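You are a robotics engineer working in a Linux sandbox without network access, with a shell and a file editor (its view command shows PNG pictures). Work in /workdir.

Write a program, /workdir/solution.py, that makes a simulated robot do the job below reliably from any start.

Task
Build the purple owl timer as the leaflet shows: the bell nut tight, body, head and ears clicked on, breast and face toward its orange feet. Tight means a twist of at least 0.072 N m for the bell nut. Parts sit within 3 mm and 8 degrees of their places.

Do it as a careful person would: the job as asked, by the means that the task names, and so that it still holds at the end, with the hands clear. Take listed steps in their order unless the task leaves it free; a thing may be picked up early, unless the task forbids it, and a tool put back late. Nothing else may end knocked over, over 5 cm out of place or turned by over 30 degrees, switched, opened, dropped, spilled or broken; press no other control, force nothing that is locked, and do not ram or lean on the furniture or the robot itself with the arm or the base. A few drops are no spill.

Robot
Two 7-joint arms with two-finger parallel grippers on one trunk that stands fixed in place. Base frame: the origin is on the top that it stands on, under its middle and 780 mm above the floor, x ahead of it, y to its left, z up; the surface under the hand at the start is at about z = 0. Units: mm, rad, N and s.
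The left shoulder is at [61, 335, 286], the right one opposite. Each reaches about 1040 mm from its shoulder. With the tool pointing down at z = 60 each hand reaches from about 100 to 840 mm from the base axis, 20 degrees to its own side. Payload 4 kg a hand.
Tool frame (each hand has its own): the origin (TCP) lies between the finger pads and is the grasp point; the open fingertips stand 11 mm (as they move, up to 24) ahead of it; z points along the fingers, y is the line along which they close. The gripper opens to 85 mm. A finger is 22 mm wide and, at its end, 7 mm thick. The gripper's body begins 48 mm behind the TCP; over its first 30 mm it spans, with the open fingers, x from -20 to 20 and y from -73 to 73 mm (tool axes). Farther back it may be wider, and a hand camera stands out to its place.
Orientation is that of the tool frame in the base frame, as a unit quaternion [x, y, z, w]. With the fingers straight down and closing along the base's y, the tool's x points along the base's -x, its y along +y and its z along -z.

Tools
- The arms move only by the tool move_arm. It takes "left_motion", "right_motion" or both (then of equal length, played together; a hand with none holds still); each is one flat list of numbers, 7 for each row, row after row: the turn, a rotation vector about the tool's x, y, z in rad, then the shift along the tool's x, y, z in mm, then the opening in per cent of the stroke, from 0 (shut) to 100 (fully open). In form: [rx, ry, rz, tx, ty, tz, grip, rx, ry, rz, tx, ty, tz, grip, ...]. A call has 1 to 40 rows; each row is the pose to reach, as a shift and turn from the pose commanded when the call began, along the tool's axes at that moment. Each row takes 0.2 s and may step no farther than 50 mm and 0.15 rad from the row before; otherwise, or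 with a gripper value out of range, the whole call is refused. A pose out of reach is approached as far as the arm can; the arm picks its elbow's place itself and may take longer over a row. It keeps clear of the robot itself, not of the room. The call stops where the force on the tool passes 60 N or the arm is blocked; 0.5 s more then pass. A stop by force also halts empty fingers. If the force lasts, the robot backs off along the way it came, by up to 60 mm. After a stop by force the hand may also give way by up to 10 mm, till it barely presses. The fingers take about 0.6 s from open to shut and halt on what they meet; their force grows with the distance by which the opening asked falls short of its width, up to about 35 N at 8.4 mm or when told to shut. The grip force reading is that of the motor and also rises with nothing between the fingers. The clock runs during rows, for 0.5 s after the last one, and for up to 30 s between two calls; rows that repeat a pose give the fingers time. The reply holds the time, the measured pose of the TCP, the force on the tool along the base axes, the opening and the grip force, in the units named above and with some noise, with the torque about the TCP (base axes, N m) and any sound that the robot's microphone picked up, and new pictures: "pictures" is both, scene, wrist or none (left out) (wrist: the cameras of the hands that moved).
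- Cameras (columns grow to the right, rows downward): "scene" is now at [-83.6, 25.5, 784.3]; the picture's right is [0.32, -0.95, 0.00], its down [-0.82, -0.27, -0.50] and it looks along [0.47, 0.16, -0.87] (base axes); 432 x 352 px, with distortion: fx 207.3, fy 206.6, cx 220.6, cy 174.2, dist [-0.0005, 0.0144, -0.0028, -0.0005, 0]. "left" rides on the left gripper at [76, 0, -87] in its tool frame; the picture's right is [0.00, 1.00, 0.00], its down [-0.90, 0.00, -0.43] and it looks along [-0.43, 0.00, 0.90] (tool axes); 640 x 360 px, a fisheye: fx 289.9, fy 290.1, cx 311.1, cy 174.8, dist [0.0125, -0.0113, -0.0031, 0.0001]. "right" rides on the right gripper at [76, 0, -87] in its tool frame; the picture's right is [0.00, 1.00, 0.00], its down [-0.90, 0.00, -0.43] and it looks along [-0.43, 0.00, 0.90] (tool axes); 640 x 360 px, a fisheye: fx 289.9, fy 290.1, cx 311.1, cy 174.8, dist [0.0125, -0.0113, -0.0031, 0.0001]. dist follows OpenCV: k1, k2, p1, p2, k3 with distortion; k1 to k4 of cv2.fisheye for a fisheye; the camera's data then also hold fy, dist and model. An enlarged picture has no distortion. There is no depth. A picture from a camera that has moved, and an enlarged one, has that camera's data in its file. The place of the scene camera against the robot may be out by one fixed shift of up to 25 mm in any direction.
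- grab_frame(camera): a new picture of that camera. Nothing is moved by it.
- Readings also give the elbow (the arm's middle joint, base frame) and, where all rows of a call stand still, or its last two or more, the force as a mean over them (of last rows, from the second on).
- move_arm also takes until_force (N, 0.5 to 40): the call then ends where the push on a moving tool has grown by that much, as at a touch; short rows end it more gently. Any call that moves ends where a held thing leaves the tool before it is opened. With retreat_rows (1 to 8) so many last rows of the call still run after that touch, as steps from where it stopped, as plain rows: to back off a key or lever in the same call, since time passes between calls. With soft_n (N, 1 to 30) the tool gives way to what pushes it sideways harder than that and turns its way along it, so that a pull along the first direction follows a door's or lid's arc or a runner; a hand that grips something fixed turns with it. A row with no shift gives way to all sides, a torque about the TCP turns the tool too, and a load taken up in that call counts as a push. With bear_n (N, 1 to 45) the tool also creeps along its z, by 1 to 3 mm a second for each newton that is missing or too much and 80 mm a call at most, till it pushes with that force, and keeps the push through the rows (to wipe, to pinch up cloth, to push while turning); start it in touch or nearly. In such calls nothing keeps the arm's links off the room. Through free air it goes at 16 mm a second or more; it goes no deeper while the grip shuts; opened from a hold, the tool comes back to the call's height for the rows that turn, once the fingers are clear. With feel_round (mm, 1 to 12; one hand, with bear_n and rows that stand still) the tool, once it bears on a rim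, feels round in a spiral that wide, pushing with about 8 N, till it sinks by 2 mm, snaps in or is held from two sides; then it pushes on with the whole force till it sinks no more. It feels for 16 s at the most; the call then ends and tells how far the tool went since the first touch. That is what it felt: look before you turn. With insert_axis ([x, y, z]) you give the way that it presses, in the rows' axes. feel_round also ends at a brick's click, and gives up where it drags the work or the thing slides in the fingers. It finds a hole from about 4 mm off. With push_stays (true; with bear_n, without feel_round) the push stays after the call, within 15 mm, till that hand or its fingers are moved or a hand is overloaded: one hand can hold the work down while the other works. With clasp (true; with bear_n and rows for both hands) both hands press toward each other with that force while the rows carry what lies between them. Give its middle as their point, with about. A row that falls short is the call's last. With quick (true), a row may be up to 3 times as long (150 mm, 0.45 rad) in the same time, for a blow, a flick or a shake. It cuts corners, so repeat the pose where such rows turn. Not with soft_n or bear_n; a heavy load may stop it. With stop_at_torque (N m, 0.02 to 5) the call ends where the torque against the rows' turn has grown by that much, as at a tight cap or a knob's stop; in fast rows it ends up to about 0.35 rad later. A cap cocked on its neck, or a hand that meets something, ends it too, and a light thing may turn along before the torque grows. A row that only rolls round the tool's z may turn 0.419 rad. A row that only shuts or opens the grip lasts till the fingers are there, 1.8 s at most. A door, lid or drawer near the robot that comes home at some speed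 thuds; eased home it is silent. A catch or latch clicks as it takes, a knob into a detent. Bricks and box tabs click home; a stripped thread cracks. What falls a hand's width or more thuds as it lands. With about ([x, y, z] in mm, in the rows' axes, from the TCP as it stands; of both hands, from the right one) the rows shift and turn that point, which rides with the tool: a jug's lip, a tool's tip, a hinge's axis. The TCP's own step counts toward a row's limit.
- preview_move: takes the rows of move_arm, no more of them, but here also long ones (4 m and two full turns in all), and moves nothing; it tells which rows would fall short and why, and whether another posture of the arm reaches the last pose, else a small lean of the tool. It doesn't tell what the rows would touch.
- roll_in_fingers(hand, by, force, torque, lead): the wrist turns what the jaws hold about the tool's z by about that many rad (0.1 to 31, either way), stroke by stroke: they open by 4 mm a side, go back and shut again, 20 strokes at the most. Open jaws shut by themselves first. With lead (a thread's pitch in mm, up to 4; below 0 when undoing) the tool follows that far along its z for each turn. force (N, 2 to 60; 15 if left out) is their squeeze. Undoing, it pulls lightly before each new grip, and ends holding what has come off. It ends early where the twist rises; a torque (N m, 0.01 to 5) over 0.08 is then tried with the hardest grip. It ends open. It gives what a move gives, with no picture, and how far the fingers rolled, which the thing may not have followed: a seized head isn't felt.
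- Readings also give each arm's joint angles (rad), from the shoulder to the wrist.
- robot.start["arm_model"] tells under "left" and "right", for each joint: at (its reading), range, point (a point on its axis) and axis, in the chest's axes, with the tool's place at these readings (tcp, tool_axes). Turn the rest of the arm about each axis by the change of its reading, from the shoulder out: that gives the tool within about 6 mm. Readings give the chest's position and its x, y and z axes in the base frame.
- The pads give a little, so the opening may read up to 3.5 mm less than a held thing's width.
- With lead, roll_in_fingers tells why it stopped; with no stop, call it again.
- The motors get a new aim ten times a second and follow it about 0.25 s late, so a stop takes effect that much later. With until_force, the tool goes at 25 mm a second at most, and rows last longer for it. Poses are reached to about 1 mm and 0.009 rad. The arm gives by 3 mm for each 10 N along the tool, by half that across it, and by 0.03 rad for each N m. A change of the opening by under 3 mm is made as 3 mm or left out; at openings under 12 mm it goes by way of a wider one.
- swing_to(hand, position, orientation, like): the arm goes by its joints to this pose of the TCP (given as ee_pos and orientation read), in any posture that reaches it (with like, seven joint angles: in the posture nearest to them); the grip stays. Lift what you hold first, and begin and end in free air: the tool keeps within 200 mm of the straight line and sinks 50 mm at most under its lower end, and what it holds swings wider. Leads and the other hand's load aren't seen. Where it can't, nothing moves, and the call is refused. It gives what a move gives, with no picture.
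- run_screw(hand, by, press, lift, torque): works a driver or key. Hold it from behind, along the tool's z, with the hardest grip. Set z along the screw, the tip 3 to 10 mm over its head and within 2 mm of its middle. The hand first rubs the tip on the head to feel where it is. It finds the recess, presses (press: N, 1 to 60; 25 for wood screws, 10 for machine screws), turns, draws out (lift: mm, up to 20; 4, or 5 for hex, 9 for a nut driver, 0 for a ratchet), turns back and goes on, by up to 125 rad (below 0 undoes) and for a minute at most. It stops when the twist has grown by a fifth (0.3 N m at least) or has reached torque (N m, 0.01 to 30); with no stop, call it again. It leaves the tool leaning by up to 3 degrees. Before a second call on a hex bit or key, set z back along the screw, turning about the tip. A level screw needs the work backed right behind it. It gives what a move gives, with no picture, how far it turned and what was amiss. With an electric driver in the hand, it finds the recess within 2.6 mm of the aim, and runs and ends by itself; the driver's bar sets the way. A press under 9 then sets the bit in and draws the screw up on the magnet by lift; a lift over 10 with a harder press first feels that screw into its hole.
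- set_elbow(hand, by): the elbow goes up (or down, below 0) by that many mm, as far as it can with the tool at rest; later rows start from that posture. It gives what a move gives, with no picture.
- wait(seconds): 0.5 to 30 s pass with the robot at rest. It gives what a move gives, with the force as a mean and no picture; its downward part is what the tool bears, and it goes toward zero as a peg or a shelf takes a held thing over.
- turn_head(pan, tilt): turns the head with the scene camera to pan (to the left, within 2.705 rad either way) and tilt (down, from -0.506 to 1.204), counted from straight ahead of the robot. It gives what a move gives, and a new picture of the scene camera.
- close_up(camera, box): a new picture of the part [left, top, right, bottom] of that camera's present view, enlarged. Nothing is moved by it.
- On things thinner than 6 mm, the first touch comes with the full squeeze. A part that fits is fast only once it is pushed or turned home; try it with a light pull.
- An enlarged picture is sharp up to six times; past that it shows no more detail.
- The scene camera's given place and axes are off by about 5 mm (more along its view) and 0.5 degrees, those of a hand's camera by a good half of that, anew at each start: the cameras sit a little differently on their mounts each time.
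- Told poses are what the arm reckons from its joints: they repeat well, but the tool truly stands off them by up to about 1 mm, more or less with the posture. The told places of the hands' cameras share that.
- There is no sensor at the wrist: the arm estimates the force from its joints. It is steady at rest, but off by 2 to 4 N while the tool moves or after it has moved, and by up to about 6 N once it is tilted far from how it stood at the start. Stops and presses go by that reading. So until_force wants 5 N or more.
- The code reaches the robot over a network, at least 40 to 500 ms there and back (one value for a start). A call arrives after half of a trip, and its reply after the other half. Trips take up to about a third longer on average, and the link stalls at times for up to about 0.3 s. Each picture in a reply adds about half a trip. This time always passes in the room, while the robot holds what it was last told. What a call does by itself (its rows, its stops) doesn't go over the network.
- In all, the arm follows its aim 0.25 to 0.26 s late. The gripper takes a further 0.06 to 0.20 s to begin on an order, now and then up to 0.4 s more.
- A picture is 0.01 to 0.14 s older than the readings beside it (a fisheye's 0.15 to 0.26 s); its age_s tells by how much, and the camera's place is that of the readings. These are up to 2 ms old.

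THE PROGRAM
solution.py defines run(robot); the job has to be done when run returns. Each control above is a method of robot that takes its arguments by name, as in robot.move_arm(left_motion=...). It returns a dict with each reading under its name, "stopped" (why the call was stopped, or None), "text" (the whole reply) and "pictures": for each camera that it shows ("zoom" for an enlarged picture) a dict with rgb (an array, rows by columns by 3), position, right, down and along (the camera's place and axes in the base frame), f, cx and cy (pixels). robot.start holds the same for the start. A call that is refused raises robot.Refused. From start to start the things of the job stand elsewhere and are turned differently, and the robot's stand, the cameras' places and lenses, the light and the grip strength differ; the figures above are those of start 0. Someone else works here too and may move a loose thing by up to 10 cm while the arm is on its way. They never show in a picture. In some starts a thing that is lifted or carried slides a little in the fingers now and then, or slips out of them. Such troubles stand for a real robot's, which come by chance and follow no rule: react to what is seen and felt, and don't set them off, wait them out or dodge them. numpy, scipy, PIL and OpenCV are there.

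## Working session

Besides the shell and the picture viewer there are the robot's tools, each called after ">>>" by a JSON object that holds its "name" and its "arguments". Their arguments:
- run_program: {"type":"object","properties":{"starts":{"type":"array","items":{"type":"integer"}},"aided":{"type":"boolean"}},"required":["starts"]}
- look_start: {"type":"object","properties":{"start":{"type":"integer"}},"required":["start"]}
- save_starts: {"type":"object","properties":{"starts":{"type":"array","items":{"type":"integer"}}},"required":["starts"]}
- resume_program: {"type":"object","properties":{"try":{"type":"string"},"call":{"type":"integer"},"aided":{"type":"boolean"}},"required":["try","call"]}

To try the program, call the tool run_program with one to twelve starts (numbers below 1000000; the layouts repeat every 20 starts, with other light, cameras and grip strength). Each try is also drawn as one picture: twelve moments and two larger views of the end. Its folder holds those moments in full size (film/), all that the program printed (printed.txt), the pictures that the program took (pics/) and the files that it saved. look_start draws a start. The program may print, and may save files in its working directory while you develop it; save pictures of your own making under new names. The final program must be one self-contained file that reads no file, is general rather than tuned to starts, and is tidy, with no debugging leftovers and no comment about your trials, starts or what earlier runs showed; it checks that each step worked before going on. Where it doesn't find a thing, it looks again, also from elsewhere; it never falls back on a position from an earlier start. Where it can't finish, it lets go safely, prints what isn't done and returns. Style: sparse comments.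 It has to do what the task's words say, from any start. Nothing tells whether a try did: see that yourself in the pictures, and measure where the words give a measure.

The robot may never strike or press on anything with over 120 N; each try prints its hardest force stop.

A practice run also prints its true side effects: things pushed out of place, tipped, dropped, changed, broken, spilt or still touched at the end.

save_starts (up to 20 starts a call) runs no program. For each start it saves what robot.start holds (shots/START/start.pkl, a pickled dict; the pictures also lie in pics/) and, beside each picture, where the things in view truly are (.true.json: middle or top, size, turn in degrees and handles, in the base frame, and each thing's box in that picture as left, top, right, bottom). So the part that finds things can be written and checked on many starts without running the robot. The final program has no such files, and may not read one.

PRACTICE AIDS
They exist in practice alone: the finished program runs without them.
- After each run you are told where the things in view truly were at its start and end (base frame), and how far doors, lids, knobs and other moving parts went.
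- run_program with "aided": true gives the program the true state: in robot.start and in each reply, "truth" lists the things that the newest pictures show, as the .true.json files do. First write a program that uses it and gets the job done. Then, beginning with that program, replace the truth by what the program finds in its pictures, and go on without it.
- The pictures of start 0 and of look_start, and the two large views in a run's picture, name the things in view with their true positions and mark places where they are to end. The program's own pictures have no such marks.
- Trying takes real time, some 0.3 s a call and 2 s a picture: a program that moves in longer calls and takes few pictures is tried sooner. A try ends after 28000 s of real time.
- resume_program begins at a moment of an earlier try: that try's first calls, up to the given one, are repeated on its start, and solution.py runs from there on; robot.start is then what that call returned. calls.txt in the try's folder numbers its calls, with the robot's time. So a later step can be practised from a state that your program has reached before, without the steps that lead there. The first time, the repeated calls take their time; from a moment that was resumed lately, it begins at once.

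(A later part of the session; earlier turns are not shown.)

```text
truly, at the end (base frame, mm): gold gear middle [438.0, 32.0, 43.0], turned 71.0 degrees; white gear middle [470.0, 31.0, 43.0], turned -80.0 degrees; red gear middle [413.0, 77.0, 65.0], turned -98.0 degrees; spring barrel middle [394.0, 61.0, 65.0], turned -91.0 degrees; gear bridge middle [405.0, 60.0, 77.0], turned -91.0 degrees; timer bell middle [325.0, 247.0, 41.0], turned -90.0 degrees; owl wing middle [435.0, -93.0, 59.0], turned -90.0 degrees; owl wing middle [435.0, -33.0, 59.0], turned -90.0 degrees; bell nut middle [325.0, 327.0, 42.0], turned -90.0 degrees; owl body middle [425.0, 297.0, 66.0], turned -90.0 degrees; owl head middle [426.0, 176.0, 58.0], turned -90.0 degrees; ear tuft middle [355.0, -43.0, 46.0], turned -90.0 degrees; ear tuft middle [355.0, -95.0, 46.0], turned -90.0 degrees; maple block middle [345.0, 122.0, 23.0], turned -90.0 degrees; timer base middle [389.0, 61.0, 66.0], turned -90.0 degrees; owl leaflet middle [611.0, 142.0, 133.0], turned -91.0 degrees
truly, parts that move: salt spout flap turns from 0 (shut) to 55 (open) degrees: -0 at the start, -0 to -0 on the way, -0 at the end
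6 right [325.   247.    59.56  -3.25   0.  ] [397.94  60.81  99.16  -3.24   0.  ] 0
    114 move_arm t=165.4 r [324.8, 247.5, 89.1] F [-1.1, -2.0, -1.2] w 55.9 
bell seen [327.3 246.4  36. ] -0.0 0.28
trouble: the bell is not where it was
    116 move_arm t=167.2 r [324.9, 247.6, 89.4] F [-1.1, -2.0, -1.2] w 62.4 
    117 move_arm t=168.8 r [325.2, 247.7, 230.0] F [-0.1, -2.1, -0.4] w 85.2 
    118 move_arm t=169.8 r [324.7, 247.6, 229.5] F [-0.1, -2.2, -0.4] w 85.2 
TRUE [{'name': 'timer bell', 'centre': [325.0, 247.0, 41.0], 'size': [43.0, 43.0, 10.0], 'yaw': -90.0, 'tilt': 0, 'foot_top_z': [36.0, 46.0]}]
bell plan 2.6 right [325.   247.    59.56  -3.25   0.  ] [397.94  60.81  99.16  -3.24   0.  ] 0
    120 move_arm t=172.8 r [325.1, 247.2, 89.3] F [-1.0, 0.0, 0.9] w 56.4 
bell seen [329.9 246.5  36. ] -0.0 0.25
trouble: the bell is not where it was
    122 move_arm t=174.5 r [325.1, 247.4, 89.8] F [-1.0, -0.1, 0.9] w 62.4 
    123 move_arm t=176.1 r [324.7, 247.7, 229.9] F [-0.3, -0.8, 0.4] w 85.2 
    124 move_arm t=177.2 r [324.4, 247.9, 229.5] F [-0.3, -0.9, 0.3] w 85.2 
TRUE [{'name': 'timer bell', 'centre': [325.0, 247.0, 41.0], 'size': [43.0, 43.0, 10.0], 'yaw': -90.0, 'tilt': 0, 'foot_top_z': [36.0, 46.0]}]
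bell plan 2.6 right [325.   247.    59.56  -3.25   0.  ] [397.94  60.81  99.16  -3.24   0.  ] 0
    126 move_arm t=180.1 r [324.4, 247.5, 89.0] F [0.0, -0.4, -0.2] w 56.4 
bell seen [327.4 246.6  36. ] -0.0 0.26
trouble: the bell is not where it was
    128 move_arm t=181.8 r [324.5, 247.8, 89.8] F [0.3, 0.0, -0.5] w 62.4 
    129 move_arm t=183.4 r [324.8, 247.8, 230.0] F [-0.8, -0.4, 0.6] w 85.2 
    130 move_arm t=184.4 r [324.7, 247.7, 229.3] F [-0.6, -0.2, 0.6] w 85.2 
TRUE [{'name': 'timer bell', 'centre': [325.0, 247.0, 41.0], 'size': [43.0, 43.0, 10.0], 'yaw': -90.0, 'tilt': 0, 'foot_top_z': [36.0, 46.0]}]
bell plan 2.6 right [325.   247.    59.56  -3.25   0.  ] [397.94  60.81  99.16  -3.24   0.  ] 0
    132 move_arm t=187.3 r [324.9, 246.8, 89.5] F [-0.9, -1.5, 0.9] w 56.4 
bell seen [327.8 246.   36. ] -0.0 0.24
trouble: the bell is not where it was
    134 move_arm t=189.1 r [324.9, 247.3, 89.9] F [-1.0, -1.7, 0.9] w 62.4 
    135 move_arm t=190.7 r [324.6, 247.5, 229.7] F [-1.5, -1.7, -0.3] w 85.2 
    136 move_arm t=191.7 r [324.5, 247.5, 229.2] F [-1.4, -1.7, -0.4] w 85.2 
TRUE [{'name': 'timer bell', 'centre': [325.0, 247.0, 41.0], 'size': [43.0, 43.0, 10.0], 'yaw': -90.0, 'tilt': 0, 'foot_top_z': [36.0, 46.0]}]
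TROUBLE gave up

start 5: the program ran to its end; ended at 179 s after 125 calls; force stops 0; side effects: none; picture: runs/013_start5/film.png
truly, at the start (base frame, mm): gold gear middle [245.0, 222.0, 43.0], turned -90.0 degrees; white gear middle [245.0, 277.0, 43.0], turned -90.0 degrees; red gear middle [245.0, 332.0, 43.0], turned -90.0 degrees; spring barrel middle [255.0, 12.0, 43.0], turned -90.0 degrees; gear bridge middle [266.0, -73.0, 42.0], turned -90.0 degrees; timer bell middle [325.0, 247.0, 41.0], turned -90.0 degrees; owl wing middle [435.0, -93.0, 59.0], turned -90.0 degrees; owl wing middle [435.0, -33.0, 59.0], turned -90.0 degrees; bell nut middle [325.0, 327.0, 42.0], turned -90.0 degrees; owl body middle [425.0, 297.0, 66.0], turned -90.0 degrees; owl head middle [426.0, 176.0, 58.0], turned -90.0 degrees; ear tuft middle [355.0, -43.0, 46.0], turned -90.0 degrees; ear tuft middle [355.0, -95.0, 46.0], turned -90.0 degrees; salt spout flap middle [521.0, -220.0, 137.0], turned to -0.0 degrees (shut 0.0, open 55.0); measuring jug middle [346.0, -234.0, 53.0], turned -65.0 degrees; timer base middle [389.0, 62.0, 66.0], turned -90.0 degrees
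truly, at the end (base frame, mm): gold gear middle [411.0, 44.0, 65.0], turned -87.0 degrees; white gear middle [419.0, 61.0, 65.0], turned -82.0 degrees; red gear middle [415.0, 77.0, 65.0], turned -98.0 degrees; spring barrel middle [396.0, 62.0, 65.0], turned -90.0 degrees; gear bridge middle [406.0, 61.0, 77.0], turned -91.0 degrees; timer bell middle [325.0, 247.0, 41.0], turned -90.0 degrees; owl wing middle [435.0, -93.0, 59.0], turned -90.0 degrees; owl wing middle [435.0, -33.0, 59.0], turned -90.0 degrees; bell nut middle [325.0, 327.0, 42.0], turned -90.0 degrees; owl body middle [425.0, 297.0, 66.0], turned -90.0 degrees; owl head middle [426.0, 176.0, 58.0], turned -90.0 degrees; ear tuft middle [355.0, -43.0, 46.0], turned -90.0 degrees; ear tuft middle [355.0, -95.0, 46.0], turned -90.0 degrees; maple block middle [345.0, 122.0, 23.0], turned -90.0 degrees; timer base middle [390.0, 61.0, 66.0], turned -91.0 degrees; owl leaflet middle [611.0, 100.0, 133.0], turned -94.0 degrees
truly, parts that move: salt spout flap turns from 0 (shut) to 55 (open) degrees: -0 at the start, -0 to -0 on the way, -0 at the end
l plan 2.6 right [325.   247.    59.56  -3.25   0.  ] [398.93  61.03  99.16  -3.26   0.  ] 0
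    103 move_arm t=152.4 r [324.0, 247.1, 90.9] F [-1.7, -0.1, 1.5] w 56.3 
bell seen [329.3 247.3  36. ] -0.0 0.27
trouble: the bell is not where it was
    105 move_arm t=154.1 r [324.2, 247.1, 91.0] F [-1.5, -0.2, 1.7] w 62.4 
    106 move_arm t=155.7 r [324.7, 247.3, 231.2] F [-2.2, 0.2, 1.4] w 85.1 
    107 move_arm t=156.7 r [324.4, 247.4, 230.6] F [-2.3, 0.2, 1.1] w 85.1 
TRUE [{'name': 'timer bell', 'centre': [325.0, 247.0, 41.0], 'size': [43.0, 43.0, 10.0], 'yaw': -90.0, 'tilt': 0, 'foot_top_z': [36.0, 46.0]}]
bell plan 2.6 right [325.   247.    59.56  -3.25   0.  ] [398.93  61.03  99.16  -3.26   0.  ] 0
    109 move_arm t=159.7 r [324.4, 247.4, 90.1] F [-1.1, -0.3, -0.7] w 56.3 
bell seen [327.8 246.6  36. ] -0.0 0.28
trouble: the bell is not where it was
    111 move_arm t=161.4 r [324.6, 247.7, 90.9] F [-1.8, -1.0, -0.4] w 62.4 
    112 move_arm t=163.0 r [324.8, 247.6, 231.1] F [-2.3, -1.0, 2.5] w 85.1 
    113 move_arm t=164.0 r [324.7, 247.5, 230.5] F [-2.4, -0.9, 2.4] w 85.1 
TRUE [{'name': 'timer bell', 'centre': [325.0, 247.0, 41.0], 'size': [43.0, 43.0, 10.0], 'yaw': -90.0, 'tilt': 0, 'foot_top_z': [36.0, 46.0]}]
bell plan 2.6 right [325.   247.    59.56  -3.25   0.  ] [398.93  61.03  99.16  -3.26   0.  ] 0
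    115 move_arm t=167.1 r [324.6, 247.0, 90.5] F [-1.8, 0.1, 0.6] w 56.3 
bell seen [327.3 246.7  36. ] -0.0 0.32
trouble: the bell is not where it was
    117 move_arm t=168.8 r [324.6, 247.0, 90.7] F [-1.9, 0.2, 0.6] w 62.4 
    118 move_arm t=170.4 r [324.8, 246.8, 231.0] F [-2.8, 0.5, 1.4] w 85.1 
    119 move_arm t=171.4 r [324.7, 246.9, 230.5] F [-2.7, 0.5, 1.4] w 85.1 
TRUE [{'name': 'timer bell', 'centre': [325.0, 247.0, 41.0], 'size': [43.0, 43.0, 10.0], 'yaw': -90.0, 'tilt': 0, 'foot_top_z': [36.0, 46.0]}]
bell plan 2.6 right [325.   247.    59.56  -3.25   0.  ] [398.93  61.03  99.16  -3.26   0.  ] 0
    121 move_arm t=174.4 r [324.4, 247.0, 90.9] F [-1.4, -1.1, 2.2] w 56.3 
bell seen [327.3 246.6  36. ] -0.0 0.3
trouble: the bell is not where it was
    123 move_arm t=176.2 r [324.4, 247.0, 91.0] F [-1.5, -1.4, 2.1] w 62.4 
    124 move_arm t=177.8 r [324.5, 246.8, 231.4] F [-3.0, -0.5, 1.7] w 85.1 
    125 move_arm t=178.7 r [324.4, 247.0, 230.6] F [-3.0, -0.4, 1.9] w 85.1 
TRUE [{'name': 'timer bell', 'centre': [325.0, 247.0, 41.0], 'size': [43.0, 43.0, 10.0], 'yaw': -90.0, 'tilt': 0, 'foot_top_z': [36.0, 46.0]}]
TROUBLE gave up

start 6: the program ran to its end; ended at 555 s after 253 calls; force stops 0; side effects: none; picture: runs/013_start6/film.png
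truly, at the start (base frame, mm): gold gear middle [195.0, 222.0, 43.0], turned -90.0 degrees; white gear middle [195.0, 277.0, 43.0], turned -90.0 degrees; red gear middle [195.0, 332.0, 43.0], turned -90.0 degrees; spring barrel middle [205.0, 12.0, 43.0], turned -90.0 degrees; gear bridge middle [216.0, -73.0, 42.0], turned -90.0 degrees; timer bell middle [275.0, 247.0, 41.0], turned -90.0 degrees; owl wing middle [385.0, -93.0, 59.0], turned -90.0 degrees; owl wing middle [385.0, -33.0, 59.0], turned -90.0 degrees; bell nut middle [275.0, 327.0, 42.0], turned -90.0 degrees; owl body middle [375.0, 297.0, 66.0], turned -90.0 degrees; owl head middle [376.0, 176.0, 58.0], turned -90.0 degrees; ear tuft middle [305.0, -43.0, 46.0], turned -90.0 degrees; ear tuft middle [305.0, -95.0, 46.0], turned -90.0 degrees; salt spout flap middle [471.0, -220.0, 137.0], turned to -0.0 degrees (shut 0.0, open 55.0); timer base middle [339.0, 62.0, 66.0], turned -90.0 degrees; salt canister middle [486.0, -218.0, 68.0], turned -43.0 degrees
truly, at the end (base frame, mm): gold gear middle [358.0, 46.0, 64.0], turned -84.0 degrees; white gear middle [367.0, 63.0, 64.0], turned -81.0 degrees; red gear middle [362.0, 78.0, 64.0], turned -100.0 degrees; gear bridge middle [354.0, 62.0, 77.0], turned -91.0 degrees; timer bell middle [343.0, 62.0, 81.0], turned -91.0 degrees; owl wing middle [343.0, 18.0, 91.0], turned -91.0 degrees; owl wing middle [344.0, 107.0, 91.0], turned -91.0 degrees; bell nut middle [343.0, 62.0, 91.0], turned -104.0 degrees; owl body middle [343.0, 62.0, 82.0], turned -90.0 degrees; owl head middle [339.0, 62.0, 128.0], turned -90.0 degrees; ear tuft middle [343.0, 76.0, 154.0], turned -91.0 degrees; ear tuft middle [343.0, 49.0, 154.0], turned -94.0 degrees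; timer base middle [337.0, 62.0, 66.0], turned -90.0 degrees; maple block middle [295.0, 122.0, 23.0], turned -90.0 degrees; owl leaflet middle [561.0, 129.0, 133.0], turned -87.0 degrees; salt spout flap middle [471.0, -220.0, 137.0], turned to -0.0 degrees (shut 0.0, open 55.0)
truly, parts that move: salt spout flap turns from 0 (shut) to 55 (open) degrees: -0 at the start, -0 to -0 on the way, -0 at the end
 as far along as the tool got", 'heard': 'snap'}
ear pushed to [0.15 0.52 3.84] [-2.5  1.6  1.6]
    230 move_arm t=521.8 l [343.8, 75.9, 172.1] F [-0.4, -1.0, -3.9] w 14.1 
    231 move_arm t=523.6 l [343.5, 76.0, 173.0] F [0.1, 0.2, -2.5] w 18.9 
    232 move_arm t=524.8 l [343.5, 75.8, 195.9] F [0.2, 0.1, -1.5] w 18.9 
    233 move_arm t=527.2 l [343.3, 75.9, 197.0] F [-0.1, 0.1, -1.9] w 70.4 
head seen [344.1  62.1 103.2] 1.6 0.17
ear sits [-0.15  0.65  5.72] [-0.  -0.1 -0. ] 0.27
ear plan 7.2 left [305.   -95.    61.84  -2.3    0.  ] [343.73  50.25 164.81  -2.3    0.  ] 0
    236 move_arm t=532.4 l [304.8, -94.6, 103.9] F [0.0, -0.9, -0.3] w 28.5 
ear seen [305.  -93.9  36. ] -0.0 0.64
    238 move_arm t=533.5 l [304.9, -94.5, 88.8] F [-1.3, -0.2, 1.2] w 28.5 
    239 move_arm t=535.4 l [304.5, -94.5, 61.9] F [0.6, -0.2, 0.5] w 28.5 
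    240 move_arm t=536.8 l [304.5, -94.5, 61.9] F [0.6, -0.2, 0.6] w 13.6 
ear in hand [-1.17 -0.54  0.99] [-0.   0.4  0. ] 0.35 same 0.3 
    242 move_arm t=540.0 l [321.7, 25.5, 190.3] F [-0.2, -0.1, 0.9] w 13.6 
head seen [340.3  62.3 103.2] -4.4 0.19
    244 move_arm t=542.4 l [342.5, 49.1, 176.4] F [-0.4, 0.3, 0.6] w 13.6 
ear in hand [-0.29 -0.45 -0.05] [0.  1.8 0. ] 0.29 same 0.34 
    246 move_arm t=544.5 l [343.5, 48.8, 171.1] F [-1.2, 0.7, 0.8] w 13.6 {'stopped': "stopped in row 6 (left hand): the force on the tool changed by as much as was asked; the commanded pose now lies on the row's line, as far along as the tool got"}
    247 move_arm t=545.9 l [343.5, 48.7, 171.1] F [0.1, 1.5, 0.8] w 13.6 {'stopped': "stopped in row 4 (left hand): the force on the tool changed by as much as was asked; the commanded pose now lies on the row's line, as far along as the tool got"}
ear down to [ 0.35 -0.9   5.95] [0.1 1.5 0.8]
    248 move_arm t=548.6 l [343.2, 48.7, 168.7] F [-0.4, 1.8, -0.4] w 13.6 {'stopped': "stopped in row 11 (left hand): the force on the tool changed by as much as was asked; the commanded pose now lies on the row's line, as far along as the tool got", 'heard': 'snap'}
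ear pushed to [ 0.05 -0.9   3.55] [-0.4  1.8 -0.4]
    249 move_arm t=549.6 l [342.9, 49.3, 172.3] F [0.1, -0.2, -5.3] w 13.6 
    250 move_arm t=551.0 l [343.1, 49.1, 173.2] F [-1.6, 0.3, -1.6] w 18.4 
    251 move_arm t=552.2 l [343.1, 49.1, 196.3] F [-0.8, 1.1, -3.8] w 18.4 
    252 move_arm t=554.6 l [343.1, 49.1, 196.0] F [-0.8, 1.1, -3.8] w 70.1 
head seen [345.5  61.3 103.2] -8.3 0.25
ear sits [-0.22  0.23  8.48] [-0.  0. -0.] 0.34

start 7: the program ran to its end; ended at 115 s after 162 calls; force stops 0; side effects: none; picture: runs/013_start7/film.png
truly, at the start (base frame, mm): gold gear middle [195.0, 222.0, 43.0], turned -90.0 degrees; white gear middle [195.0, 277.0, 43.0], turned -90.0 degrees; red gear middle [195.0, 332.0, 43.0], turned -90.0 degrees; spring barrel middle [205.0, 12.0, 43.0], turned -90.0 degrees; gear bridge middle [215.0, -73.0, 42.0], turned -90.0 degrees; timer bell middle [275.0, 247.0, 41.0], turned -90.0 degrees; owl wing middle [385.0, -93.0, 59.0], turned -90.0 degrees; owl wing middle [385.0, -33.0, 59.0], turned -90.0 degrees; bell nut middle [275.0, 327.0, 42.0], turned -90.0 degrees; owl body middle [375.0, 297.0, 66.0], turned -90.0 degrees; owl head middle [376.0, 176.0, 58.0], turned -90.0 degrees; ear tuft middle [305.0, -43.0, 46.0], turned -90.0 degrees; ear tuft middle [305.0, -95.0, 46.0], turned -90.0 degrees; salt spout flap middle [471.0, -221.0, 137.0], turned to -0.0 degrees (shut 0.0, open 55.0); owl leaflet middle [563.0, 143.0, 133.0], turned -94.0 degrees; timer base middle [339.0, 62.0, 66.0], turned -90.0 degrees
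truly, at the end (base frame, mm): gold gear middle [195.0, 222.0, 43.0], turned -90.0 degrees; white gear middle [368.0, 61.0, 65.0], turned -79.0 degrees; red gear middle [195.0, 332.0, 43.0], turned -90.0 degrees; spring barrel middle [205.0, 12.0, 43.0], turned -90.0 degrees; gear bridge middle [215.0, -73.0, 42.0], turned -90.0 degrees; timer bell middle [275.0, 247.0, 41.0], turned -90.0 degrees; owl wing middle [385.0, -93.0, 59.0], turned -90.0 degrees; owl wing middle [385.0, -33.0, 59.0], turned -90.0 degrees; bell nut middle [275.0, 327.0, 42.0], turned -90.0 degrees; owl body middle [375.0, 297.0, 66.0], turned -90.0 degrees; owl head middle [376.0, 176.0, 58.0], turned -90.0 degrees; ear tuft middle [305.0, -43.0, 46.0], turned -90.0 degrees; ear tuft middle [305.0, -95.0, 46.0], turned -90.0 degrees; timer base middle [338.0, 62.0, 66.0], turned -91.0 degrees; maple block middle [295.0, 122.0, 23.0], turned -90.0 degrees; owl leaflet middle [563.0, 143.0, 133.0], turned -94.0 degrees
truly, parts that move: salt spout flap turns from 0 (shut) to 55 (open) degrees: -0 at the start, -0 to -0 on the way, -0 at the end
row 11: the arm would meet the other arm; short by 11.0 mm and 0.07 rad; another posture of the arm reaches the last pose)
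    149 right hand would fall short: row 11, 12 (row 11: the arm would meet the other arm; short by 11.0 mm and 0.07 rad; another posture of the arm reaches the last pose)
    150 right hand would fall short: row 11, 12 (row 11: the arm would meet the other arm; short by 10.0 mm and 0.0 rad; another posture of the arm reaches the last pose)
    151 right hand would fall short: row 11, 12 (row 11: the arm would meet the other arm; short by 10.0 mm and 0.017 rad; another posture of the arm reaches the last pose)
    152 right hand would fall short: row 11, 12, 13, 14, 15, 16, 17, 18, 19, 20, 21, 22, 23 (row 11: the arm would meet the other arm; short by 10.0 mm and 0.017 rad; another posture of the arm reaches the last pose)
    153 right hand would fall short: row 11, 12 (row 11: the arm would meet the other arm; short by 10.0 mm and 0.017 rad; another posture of the arm reaches the last pose)
    154 right hand would fall short: row 11, 12, 13, 14, 15, 16 (row 11: the arm would meet the other arm; short by 30.0 mm and 0.052 rad; another posture of the arm reaches the last pose)
    155 right hand would fall short: row 11, 12 (row 11: the arm would meet the other arm; short by 10.0 mm and 0.035 rad; another posture of the arm reaches the last pose)
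    156 right hand would fall short: row 11, 12 (row 11: the arm would meet the other arm; short by 10.0 mm and 0.035 rad; another posture of the arm reaches the last pose)
    157 right hand would fall short: row 11, 12 (row 11: the arm would meet the other arm; short by 11.0 mm and 0.052 rad; another posture of the arm reaches the last pose)
    158 right hand would fall short: row 11, 12 (row 11: the arm would meet the other arm; short by 11.0 mm and 0.07 rad; another posture of the arm reaches the last pose)
    159 right hand would fall short: row 11, 12 (row 11: the arm would meet the other arm; short by 11.0 mm and 0.07 rad; another posture of the arm reaches the last pose)
trouble: no arm reaches the red gear
    160 move_arm t=112.0 r [369.3, 60.6, 230.0] F [0.3, -0.8, 0.5] w 85.1 
    161 move_arm t=113.2 r [369.4, 60.6, 230.0] F [0.2, -0.8, 0.5] w 85.1 
    162 move_arm t=114.4 r [369.4, 60.6, 230.0] F [0.2, -0.8, 0.5] w 85.1 
TRUE [{'name': 'red gear', 'centre': [195.0, 332.0, 43.0], 'size': [15.0, 14.0, 13.0], 'yaw': -90.0, 'tilt': 0, 'foot_top_z': [36.0, 49.0]}]
TROUBLE gave up

start 8: the program ran to its end; ended at 655 s after 236 calls; force stops 0; side effects: none; picture: runs/013_start8/film.png
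truly, at the start (base frame, mm): gold gear middle [245.0, 272.0, 43.0], turned -90.0 degrees; white gear middle [245.0, 327.0, 43.0], turned -90.0 degrees; red gear middle [245.0, 382.0, 43.0], turned -90.0 degrees; spring barrel middle [255.0, 62.0, 43.0], turned -90.0 degrees; gear bridge middle [266.0, -24.0, 42.0], turned -90.0 degrees; timer bell middle [325.0, 297.0, 41.0], turned -90.0 degrees; owl wing middle [435.0, -43.0, 59.0], turned -90.0 degrees; owl wing middle [435.0, 17.0, 59.0], turned -90.0 degrees; bell nut middle [325.0, 377.0, 42.0], turned -90.0 degrees; owl body middle [425.0, 347.0, 66.0], turned -90.0 degrees; owl head middle [426.0, 226.0, 58.0], turned -90.0 degrees; ear tuft middle [355.0, 7.0, 46.0], turned -90.0 degrees; ear tuft middle [355.0, -45.0, 46.0], turned -90.0 degrees; salt spout flap middle [521.0, -171.0, 137.0], turned to -0.0 degrees (shut 0.0, open 55.0); salt canister middle [536.0, -168.0, 68.0], turned -43.0 degrees; owl leaflet middle [610.0, 216.0, 133.0], turned -88.0 degrees
truly, at the end (base frame, mm): gold gear middle [409.0, 96.0, 64.0], turned -85.0 degrees; white gear middle [417.0, 113.0, 64.0], turned -86.0 degrees; red gear middle [412.0, 128.0, 64.0], turned -95.0 degrees; gear bridge middle [404.0, 112.0, 77.0], turned -90.0 degrees; timer bell middle [394.0, 112.0, 81.0], turned -91.0 degrees; owl wing middle [393.0, 68.0, 91.0], turned -91.0 degrees; owl wing middle [394.0, 156.0, 91.0], turned -91.0 degrees; bell nut middle [393.0, 112.0, 91.0], turned -112.0 degrees; owl body middle [393.0, 112.0, 82.0], turned -91.0 degrees; owl head middle [390.0, 112.0, 128.0], turned -90.0 degrees; ear tuft middle [393.0, 126.0, 156.0], turned -92.0 degrees; ear tuft middle [393.0, 99.0, 154.0], turned -92.0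 degrees; timer base middle [387.0, 112.0, 66.0], turned -90.0 degrees; maple block middle [345.0, 172.0, 23.0], turned -90.0 degrees; owl leaflet middle [610.0, 216.0, 133.0], turned -88.0 degrees; salt spout flap middle [521.0, -171.0, 137.0], turned to -0.0 degrees (shut 0.0, open 55.0)
truly, parts that move: salt spout flap turns from 0 (shut) to 55 (open) degrees: -0 at the start, -0 to -0 on the way, -0 at the end
mmanded pose now lies on the row's line, as far along as the tool got"}
ear pushed to [0.22 0.01 7.55] [1.2 1.5 1.2]
    213 move_arm t=610.2 l [394.2, 122.0, 179.0] F [0.0, -0.5, -0.1] w 13.9 
    214 move_arm t=612.2 l [394.2, 122.1, 178.8] F [0.1, -0.4, 0.0] w 19.0 
    215 move_arm t=613.9 l [393.9, 122.3, 201.7] F [1.3, 1.5, -1.3] w 19.0 
    216 move_arm t=616.6 l [393.8, 122.1, 197.0] F [-1.3, 1.7, 0.1] w 70.4 
head seen [392.4 108.  105.4] 7.1 0.17
ear sits [-0.05  0.37  1.22] [-0.1 -0.  -0. ] 0.18
ear plan 7.2 left [355.   -45.    61.84  -4.08   0.  ] [392.95  98.3  167.    -4.12   0.  ] 0
    219 move_arm t=623.6 l [354.9, -44.7, 101.5] F [-0.1, 1.9, 1.6] w 28.6 
ear seen [355.1 -45.6  36. ] -0.0 0.58
    221 move_arm t=625.8 l [355.2, -44.8, 88.2] F [0.4, 1.0, 1.8] w 28.6 
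    222 move_arm t=628.3 l [354.9, -45.2, 61.3] F [0.1, 0.0, 2.9] w 28.6 
    223 move_arm t=630.1 l [354.9, -44.8, 61.3] F [0.1, 0.4, 3.0] w 13.3 
ear in hand [-1.09  0.03  0.84] [0.  0.3 0. ] 0.52 same 0.51 
    225 move_arm t=634.4 l [374.6, 125.8, 192.2] F [-0.6, 1.0, 2.4] w 13.3 
head seen [395.9 109.1 105.4] 6.4 0.18
    227 move_arm t=638.0 l [392.1, 99.2, 178.1] F [0.4, 0.5, 2.2] w 13.3 
ear in hand [-1.34  0.01  1.21] [0.  0.4 0. ] 0.55 same 0.51 
    229 move_arm t=641.3 l [393.0, 99.1, 170.7] F [0.1, 0.5, 2.5] w 13.3 {'stopped': "stopped in row 6 (left hand): the force on the tool changed by as much as was asked; the commanded pose now lies on the row's line, as far along as the tool got"}
    230 move_arm t=643.1 l [393.0, 99.0, 170.7] F [0.7, 0.4, 2.7] w 13.3 {'stopped': "stopped in row 4 (left hand): the force on the tool changed by as much as was asked; the commanded pose now lies on the row's line, as far along as the tool got"}
ear down to [ 0.53 -0.01  3.95] [0.7 0.4 2.7]
    231 move_arm t=646.5 l [393.2, 98.9, 168.9] F [0.3, 0.3, 1.4] w 13.3 {'stopped': "stopped in row 11 (left hand): the force on the tool changed by as much as was asked; the commanded pose now lies on the row's line, as far along as the tool got", 'heard': 'snap'}
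ear pushed to [ 0.73 -0.11  2.15] [0.3 0.3 1.4]
    232 move_arm t=647.9 l [393.8, 98.6, 172.5] F [1.9, 1.1, -5.1] w 13.3 
    233 move_arm t=649.7 l [393.5, 98.8, 173.7] F [0.6, 1.6, -0.9] w 18.7 
    234 move_arm t=651.3 l [393.2, 99.6, 196.1] F [-2.0, 1.9, -1.8] w 18.7 
    235 move_arm t=653.6 l [392.3, 98.5, 197.4] F [-0.3, 1.1, -0.3] w 70.4 
head seen [395.  110.3 105.4] 6.0 0.2
ear sits [0.41 0.21 5.42] [0.1 0.2 0. ] 0.26

start 9: the program ran to its end; ended at 80 s after 164 calls; force stops 0; side effects: none; picture: runs/013_start9/film.png
truly, at the start (base frame, mm): gold gear middle [195.0, 222.0, 43.0], turned -90.0 degrees; white gear middle [195.0, 277.0, 43.0], turned -90.0 degrees; red gear middle [195.0, 332.0, 43.0], turned -90.0 degrees; spring barrel middle [205.0, 12.0, 43.0], turned -90.0 degrees; gear bridge middle [216.0, -73.0, 42.0], turned -90.0 degrees; timer bell middle [275.0, 247.0, 41.0], turned -90.0 degrees; owl wing middle [385.0, -93.0, 59.0], turned -90.0 degrees; owl wing middle [385.0, -33.0, 59.0], turned -90.0 degrees; bell nut middle [275.0, 327.0, 42.0], turned -90.0 degrees; owl body middle [375.0, 297.0, 66.0], turned -90.0 degrees; owl head middle [376.0, 176.0, 58.0], turned -90.0 degrees; ear tuft middle [305.0, -43.0, 46.0], turned -90.0 degrees; ear tuft middle [305.0, -95.0, 46.0], turned -90.0 degrees; salt spout flap middle [471.0, -220.0, 137.0], turned to -0.0 degrees (shut 0.0, open 55.0); timer base middle [339.0, 62.0, 66.0], turned -90.0 degrees; salt canister middle [486.0, -218.0, 68.0], turned -43.0 degrees
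truly, at the end (base frame, mm): gold gear middle [195.0, 222.0, 43.0], turned -90.0 degrees; white gear middle [368.0, 61.0, 65.0], turned -72.0 degrees; red gear middle [195.0, 332.0, 43.0], turned -90.0 degrees; spring barrel middle [205.0, 12.0, 43.0], turned -90.0 degrees; gear bridge middle [216.0, -73.0, 42.0], turned -90.0 degrees; timer bell middle [275.0, 247.0, 41.0], turned -90.0 degrees; owl wing middle [385.0, -93.0, 59.0], turned -90.0 degrees; owl wing middle [385.0, -33.0, 59.0], turned -90.0 degrees; bell nut middle [275.0, 327.0, 42.0], turned -90.0 degrees; owl body middle [375.0, 297.0, 66.0], turned -90.0 degrees; owl head middle [376.0, 176.0, 58.0], turned -90.0 degrees; ear tuft middle [305.0, -43.0, 46.0], turned -90.0 degrees; ear tuft middle [305.0, -95.0, 46.0], turned -90.0 degrees; timer base middle [338.0, 62.0, 66.0], turned -91.0 degrees; maple block middle [295.0, 122.0, 23.0], turned -90.0 degrees; owl leaflet middle [562.0, 107.0, 133.0], turned -91.0 degrees
truly, parts that move: salt spout flap turns from 0 (shut) to 55 (open) degrees: -0 at the start, -0 to -0 on the way, -0 at the end
10, 11, 12, 13, 14, 15, 16, 17 (row 10: the arm would meet the other arm; short by 36.0 mm and 0.244 rad; another posture of the arm reaches the last pose)
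    152 right hand would fall short: row 10, 11, 12, 13, 14, 15, 16 (row 10: the arm would meet the other arm; short by 27.0 mm and 0.0 rad; another posture of the arm reaches the last pose)
    153 right hand would fall short: row 10, 11, 12, 13, 14, 15, 16 (row 10: the arm would meet the other arm; short by 27.0 mm and 0.035 rad; another posture of the arm reaches the last pose)
    154 right hand would fall short: row 10, 11, 12, 13, 14, 15, 16 (row 10: the arm would meet the other arm; short by 27.0 mm and 0.035 rad; another posture of the arm reaches the last pose)
    155 right hand would fall short: row 10, 11, 12, 13, 14, 15, 16 (row 10: the arm would meet the other arm; short by 28.0 mm and 0.052 rad; another posture of the arm reaches the last pose)
    156 right hand would fall short: row 10, 11, 12, 13, 14, 15, 16 (row 10: the arm would meet the other arm; short by 28.0 mm and 0.052 rad; another posture of the arm reaches the last pose)
    157 right hand would fall short: row 10, 11, 12, 13, 14, 15, 16 (row 10: the arm would meet the other arm; short by 30.0 mm and 0.087 rad; another posture of the arm reaches the last pose)
    158 right hand would fall short: row 10, 11, 12, 13, 14, 15, 16 (row 10: the arm would meet the other arm; short by 30.0 mm and 0.122 rad; another posture of the arm reaches the last pose)
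    159 right hand would fall short: row 10, 11, 12, 13, 14, 15, 16 (row 10: the arm would meet the other arm; short by 32.0 mm and 0.157 rad; another posture of the arm reaches the last pose)
    160 right hand would fall short: row 10, 11, 12, 13, 14, 15, 16 (row 10: the arm would meet the other arm; short by 34.0 mm and 0.192 rad; another posture of the arm reaches the last pose)
    161 right hand would fall short: row 10, 11, 12, 13, 14, 15, 16 (row 10: the arm would meet the other arm; short by 36.0 mm and 0.244 rad; another posture of the arm reaches the last pose)
trouble: no arm reaches the red gear
    162 move_arm t=78.2 r [369.6, 60.8, 229.8] F [0.6, 0.5, -0.7] w 85.1 
    163 move_arm t=79.2 r [369.6, 60.8, 229.8] F [0.5, 0.6, -0.6] w 85.1 
    164 move_arm t=80.2 r [369.6, 60.8, 229.9] F [0.5, 0.7, -0.9] w 85.1 
TRUE [{'name': 'red gear', 'centre': [195.0, 332.0, 43.0], 'size': [15.0, 14.0, 13.0], 'yaw': -90.0, 'tilt': 0, 'foot_top_z': [36.0, 49.0]}]
TROUBLE gave up

start 10: the program ran to its end; ended at 535 s after 243 calls; force stops 0; side effects: none; picture: runs/013_start10/film.png
truly, at the start (base frame, mm): gold gear middle [195.0, 222.0, 43.0], turned -90.0 degrees; white gear middle [195.0, 277.0, 43.0], turned -90.0 degrees; red gear middle [195.0, 332.0, 43.0], turned -90.0 degrees; spring barrel middle [205.0, 12.0, 43.0], turned -90.0 degrees; gear bridge middle [215.0, -73.0, 42.0], turned -90.0 degrees; timer bell middle [275.0, 247.0, 41.0], turned -90.0 degrees; owl wing middle [385.0, -93.0, 59.0], turned -90.0 degrees; owl wing middle [385.0, -33.0, 59.0], turned -90.0 degrees; bell nut middle [275.0, 327.0, 42.0], turned -90.0 degrees; owl body middle [375.0, 297.0, 66.0], turned -90.0 degrees; owl head middle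 [376.0, 176.0, 58.0], turned -90.0 degrees; ear tuft middle [305.0, -43.0, 46.0], turned -90.0 degrees; ear tuft middle [305.0, -95.0, 46.0], turned -90.0 degrees; salt spout flap middle [471.0, -221.0, 137.0], turned to -0.0 degrees (shut 0.0, open 55.0); owl leaflet middle [558.0, 169.0, 133.0], turned -89.0 degrees; timer base middle [339.0, 62.0, 66.0], turned -90.0 degrees
truly, at the end (base frame, mm): gold gear middle [359.0, 45.0, 64.0], turned -92.0 degrees; white gear middle [367.0, 62.0, 64.0], turned -85.0 degrees; red gear middle [362.0, 78.0, 64.0], turned -99.0 degrees; gear bridge middle [354.0, 62.0, 77.0], turned -90.0 degrees; timer bell middle [344.0, 62.0, 81.0], turned -93.0 degrees; owl wing middle [345.0, 18.0, 91.0], turned -88.0 degrees; owl wing middle [342.0, 107.0, 91.0], turned -88.0 degrees; bell nut middle [343.0, 62.0, 91.0], turned -111.0 degrees; owl body middle [343.0, 62.0, 82.0], turned -88.0 degrees; owl head middle [340.0, 62.0, 128.0], turned -87.0 degrees; ear tuft middle [343.0, 76.0, 154.0], turned -88.0 degrees; ear tuft middle [344.0, 49.0, 154.0], turned -92.0 degrees; timer base middle [337.0, 62.0, 66.0], turned -89.0 degrees; maple block middle [295.0, 122.0, 23.0], turned -90.0 degrees; owl leaflet middle [558.0, 169.0, 133.0], turned -89.0 degrees; salt spout flap middle [471.0, -221.0, 137.0], turned to -0.0 degrees (shut 0.0, open 55.0)
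truly, parts that move: salt spout flap turns from 0 (shut) to 55 (open) degrees: -0 at the start, -0 to -0 on the way, -0 at the end
arm t=500.5 l [343.9, 75.3, 170.5] F [-2.4, 1.5, 7.3] w 13.9 
ear down to [ 0.16 -0.47  1.1 ] [-2.4  1.5  7.3]
    219 move_arm t=503.1 l [343.9, 75.6, 168.7] F [-2.9, 1.0, 2.2] w 13.9 {'stopped': "stopped in row 10 (left hand): the force on the tool changed by as much as was asked; the commanded pose now lies on the row's line, as far along as the tool got", 'heard': 'snap'}
ear pushed to [ 0.16 -0.17 -0.7 ] [-2.9  1.   2.2]
    220 move_arm t=504.1 l [343.8, 75.5, 172.3] F [-0.6, -0.1, -5.0] w 13.9 
    221 move_arm t=505.4 l [343.6, 75.6, 173.6] F [-1.7, -0.2, -1.4] w 18.8 
    222 move_arm t=506.6 l [343.2, 75.5, 196.0] F [-1.2, -0.6, -2.1] w 18.8 
    223 move_arm t=508.4 l [343.8, 75.6, 200.2] F [-1.7, -0.6, 0.1] w 70.3 
head seen [340.5  63.6 106. ] -3.7 0.25
ear sits [0.25 0.47 0.38] [-0.1 -0.1  0. ] 0.37
ear plan 6.1 left [305.   -95.    61.84  -2.3    0.  ] [344.12  50.12 169.84  -2.27   0.  ] 0
    226 move_arm t=513.5 l [305.4, -95.0, 101.9] F [-1.4, -0.1, -0.3] w 28.1 
ear seen [305.3 -95.9  36. ] -0.0 0.62
    228 move_arm t=514.6 l [305.7, -95.8, 88.4] F [-1.6, 0.7, -0.3] w 28.1 
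    229 move_arm t=516.5 l [305.9, -96.3, 61.9] F [-0.7, -0.6, 0.9] w 28.1 
    230 move_arm t=518.1 l [305.9, -96.4, 61.9] F [-0.6, -0.6, 0.8] w 13.5 
ear in hand [ 0.37  0.47 -1.3 ] [ 0.  -2.3 -0. ] 0.37 same 0.26 SLID?
    232 move_arm t=521.2 l [323.5, 25.5, 195.4] F [-0.6, 0.2, 0.3] w 13.5 
head seen [341.8  60.1 106. ] 10.0 0.25
    234 move_arm t=523.6 l [344.2, 50.1, 181.6] F [-0.6, 0.3, -0.5] w 13.5 
ear in hand [-0.73  0.67  0.3 ] [-0.   0.3  0. ] 0.5 same 0.47 
    236 move_arm t=526.0 l [344.3, 49.4, 171.2] F [-0.2, -0.9, 1.8] w 13.5 {'stopped': "stopped in row 7 (left hand): the force on the tool changed by as much as was asked; the commanded pose now lies on the row's line, as far along as the tool got"}
    237 move_arm t=527.1 l [344.6, 49.2, 171.0] F [-0.9, 0.0, 7.4] w 13.5 
ear down to [ 0.45 -0.96  1.1 ] [-0.9  0.   7.4]
    238 move_arm t=529.7 l [344.7, 48.3, 168.6] F [-3.9, 1.3, 29.5] w 13.2 {'heard': 'snap'}
ear pushed to [ 0.55 -1.86 -1.3 ] [-3.9  1.3 29.5]
    239 move_arm t=530.6 l [344.7, 48.4, 168.7] F [-2.5, -0.2, 19.1] w 13.2 
    240 move_arm t=532.2 l [345.7, 47.7, 168.1] F [0.6, -1.6, 15.2] w 19.5 
    241 move_arm t=533.4 l [344.4, 50.8, 182.7] F [-0.4, -0.1, 0.2] w 18.8 
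    242 move_arm t=535.1 l [344.4, 49.7, 200.2] F [-0.9, -0.7, -1.7] w 70.0 
head seen [340.8  60.  106. ] 4.8 0.3
ear sits [ 0.59 -0.39  0.62] [-0.  0.  0.] 0.32

start 11: the program ran to its end; ended at 654 s after 294 calls; force stops 0; side effects: none; picture: runs/013_start11/film.png
truly, at the start (base frame, mm): gold gear middle [195.0, 222.0, 43.0], turned -90.0 degrees; white gear middle [195.0, 277.0, 43.0], turned -90.0 degrees; red gear middle [195.0, 332.0, 43.0], turned -90.0 degrees; spring barrel middle [205.0, 12.0, 43.0], turned -90.0 degrees; gear bridge middle [215.0, -73.0, 42.0], turned -90.0 degrees; timer bell middle [275.0, 247.0, 41.0], turned -90.0 degrees; owl wing middle [385.0, -93.0, 59.0], turned -90.0 degrees; owl wing middle [385.0, -33.0, 59.0], turned -90.0 degrees; bell nut middle [275.0, 327.0, 42.0], turned -90.0 degrees; owl body middle [375.0, 297.0, 66.0], turned -90.0 degrees; owl head middle [376.0, 176.0, 58.0], turned -90.0 degrees; ear tuft middle [305.0, -43.0, 46.0], turned -90.0 degrees; ear tuft middle [305.0, -95.0, 46.0], turned -90.0 degrees; owl leaflet middle [563.0, 111.0, 133.0], turned -92.0 degrees; salt spout flap middle [471.0, -221.0, 137.0], turned to -0.0 degrees (shut 0.0, open 55.0); timer base middle [339.0, 62.0, 66.0], turned -90.0 degrees
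truly, at the end (base frame, mm): owl wing middle [346.0, 18.0, 91.0], turned -87.0 degrees; owl wing middle [341.0, 107.0, 91.0], turned -87.0 degrees; owl body middle [344.0, 62.0, 82.0], turned -87.0 degrees; owl head middle [340.0, 62.0, 128.0], turned -90.0 degrees; ear tuft middle [344.0, 76.0, 154.0], turned -88.0 degrees; ear tuft middle [272.0, 130.0, 46.0], turned -89.0 degrees; timer base middle [338.0, 62.0, 66.0], turned -89.0 degrees; maple block middle [295.0, 122.0, 23.0], turned -90.0 degrees; salt spout flap middle [471.0, -221.0, 137.0], turned to -0.0 degrees (shut 0.0, open 55.0); tub lid middle [406.0, -294.0, 52.0], turned -104.0 degrees; measuring jug middle [296.0, -234.0, 53.0], turned -65.0 degrees; owl leaflet middle [563.0, 111.0, 133.0], turned -92.0 degrees; pepper mill head middle [508.0, -490.0, 160.0], turned to 0.0 degrees (shut 0.0, open 360.0); salt canister middle [486.0, -218.0, 68.0], turned -43.0 degrees; small glass bowl middle [333.0, -369.0, 21.0], turned -90.0 degrees; cream cheese tub middle [406.0, -294.0, 26.0], turned -104.0 degrees
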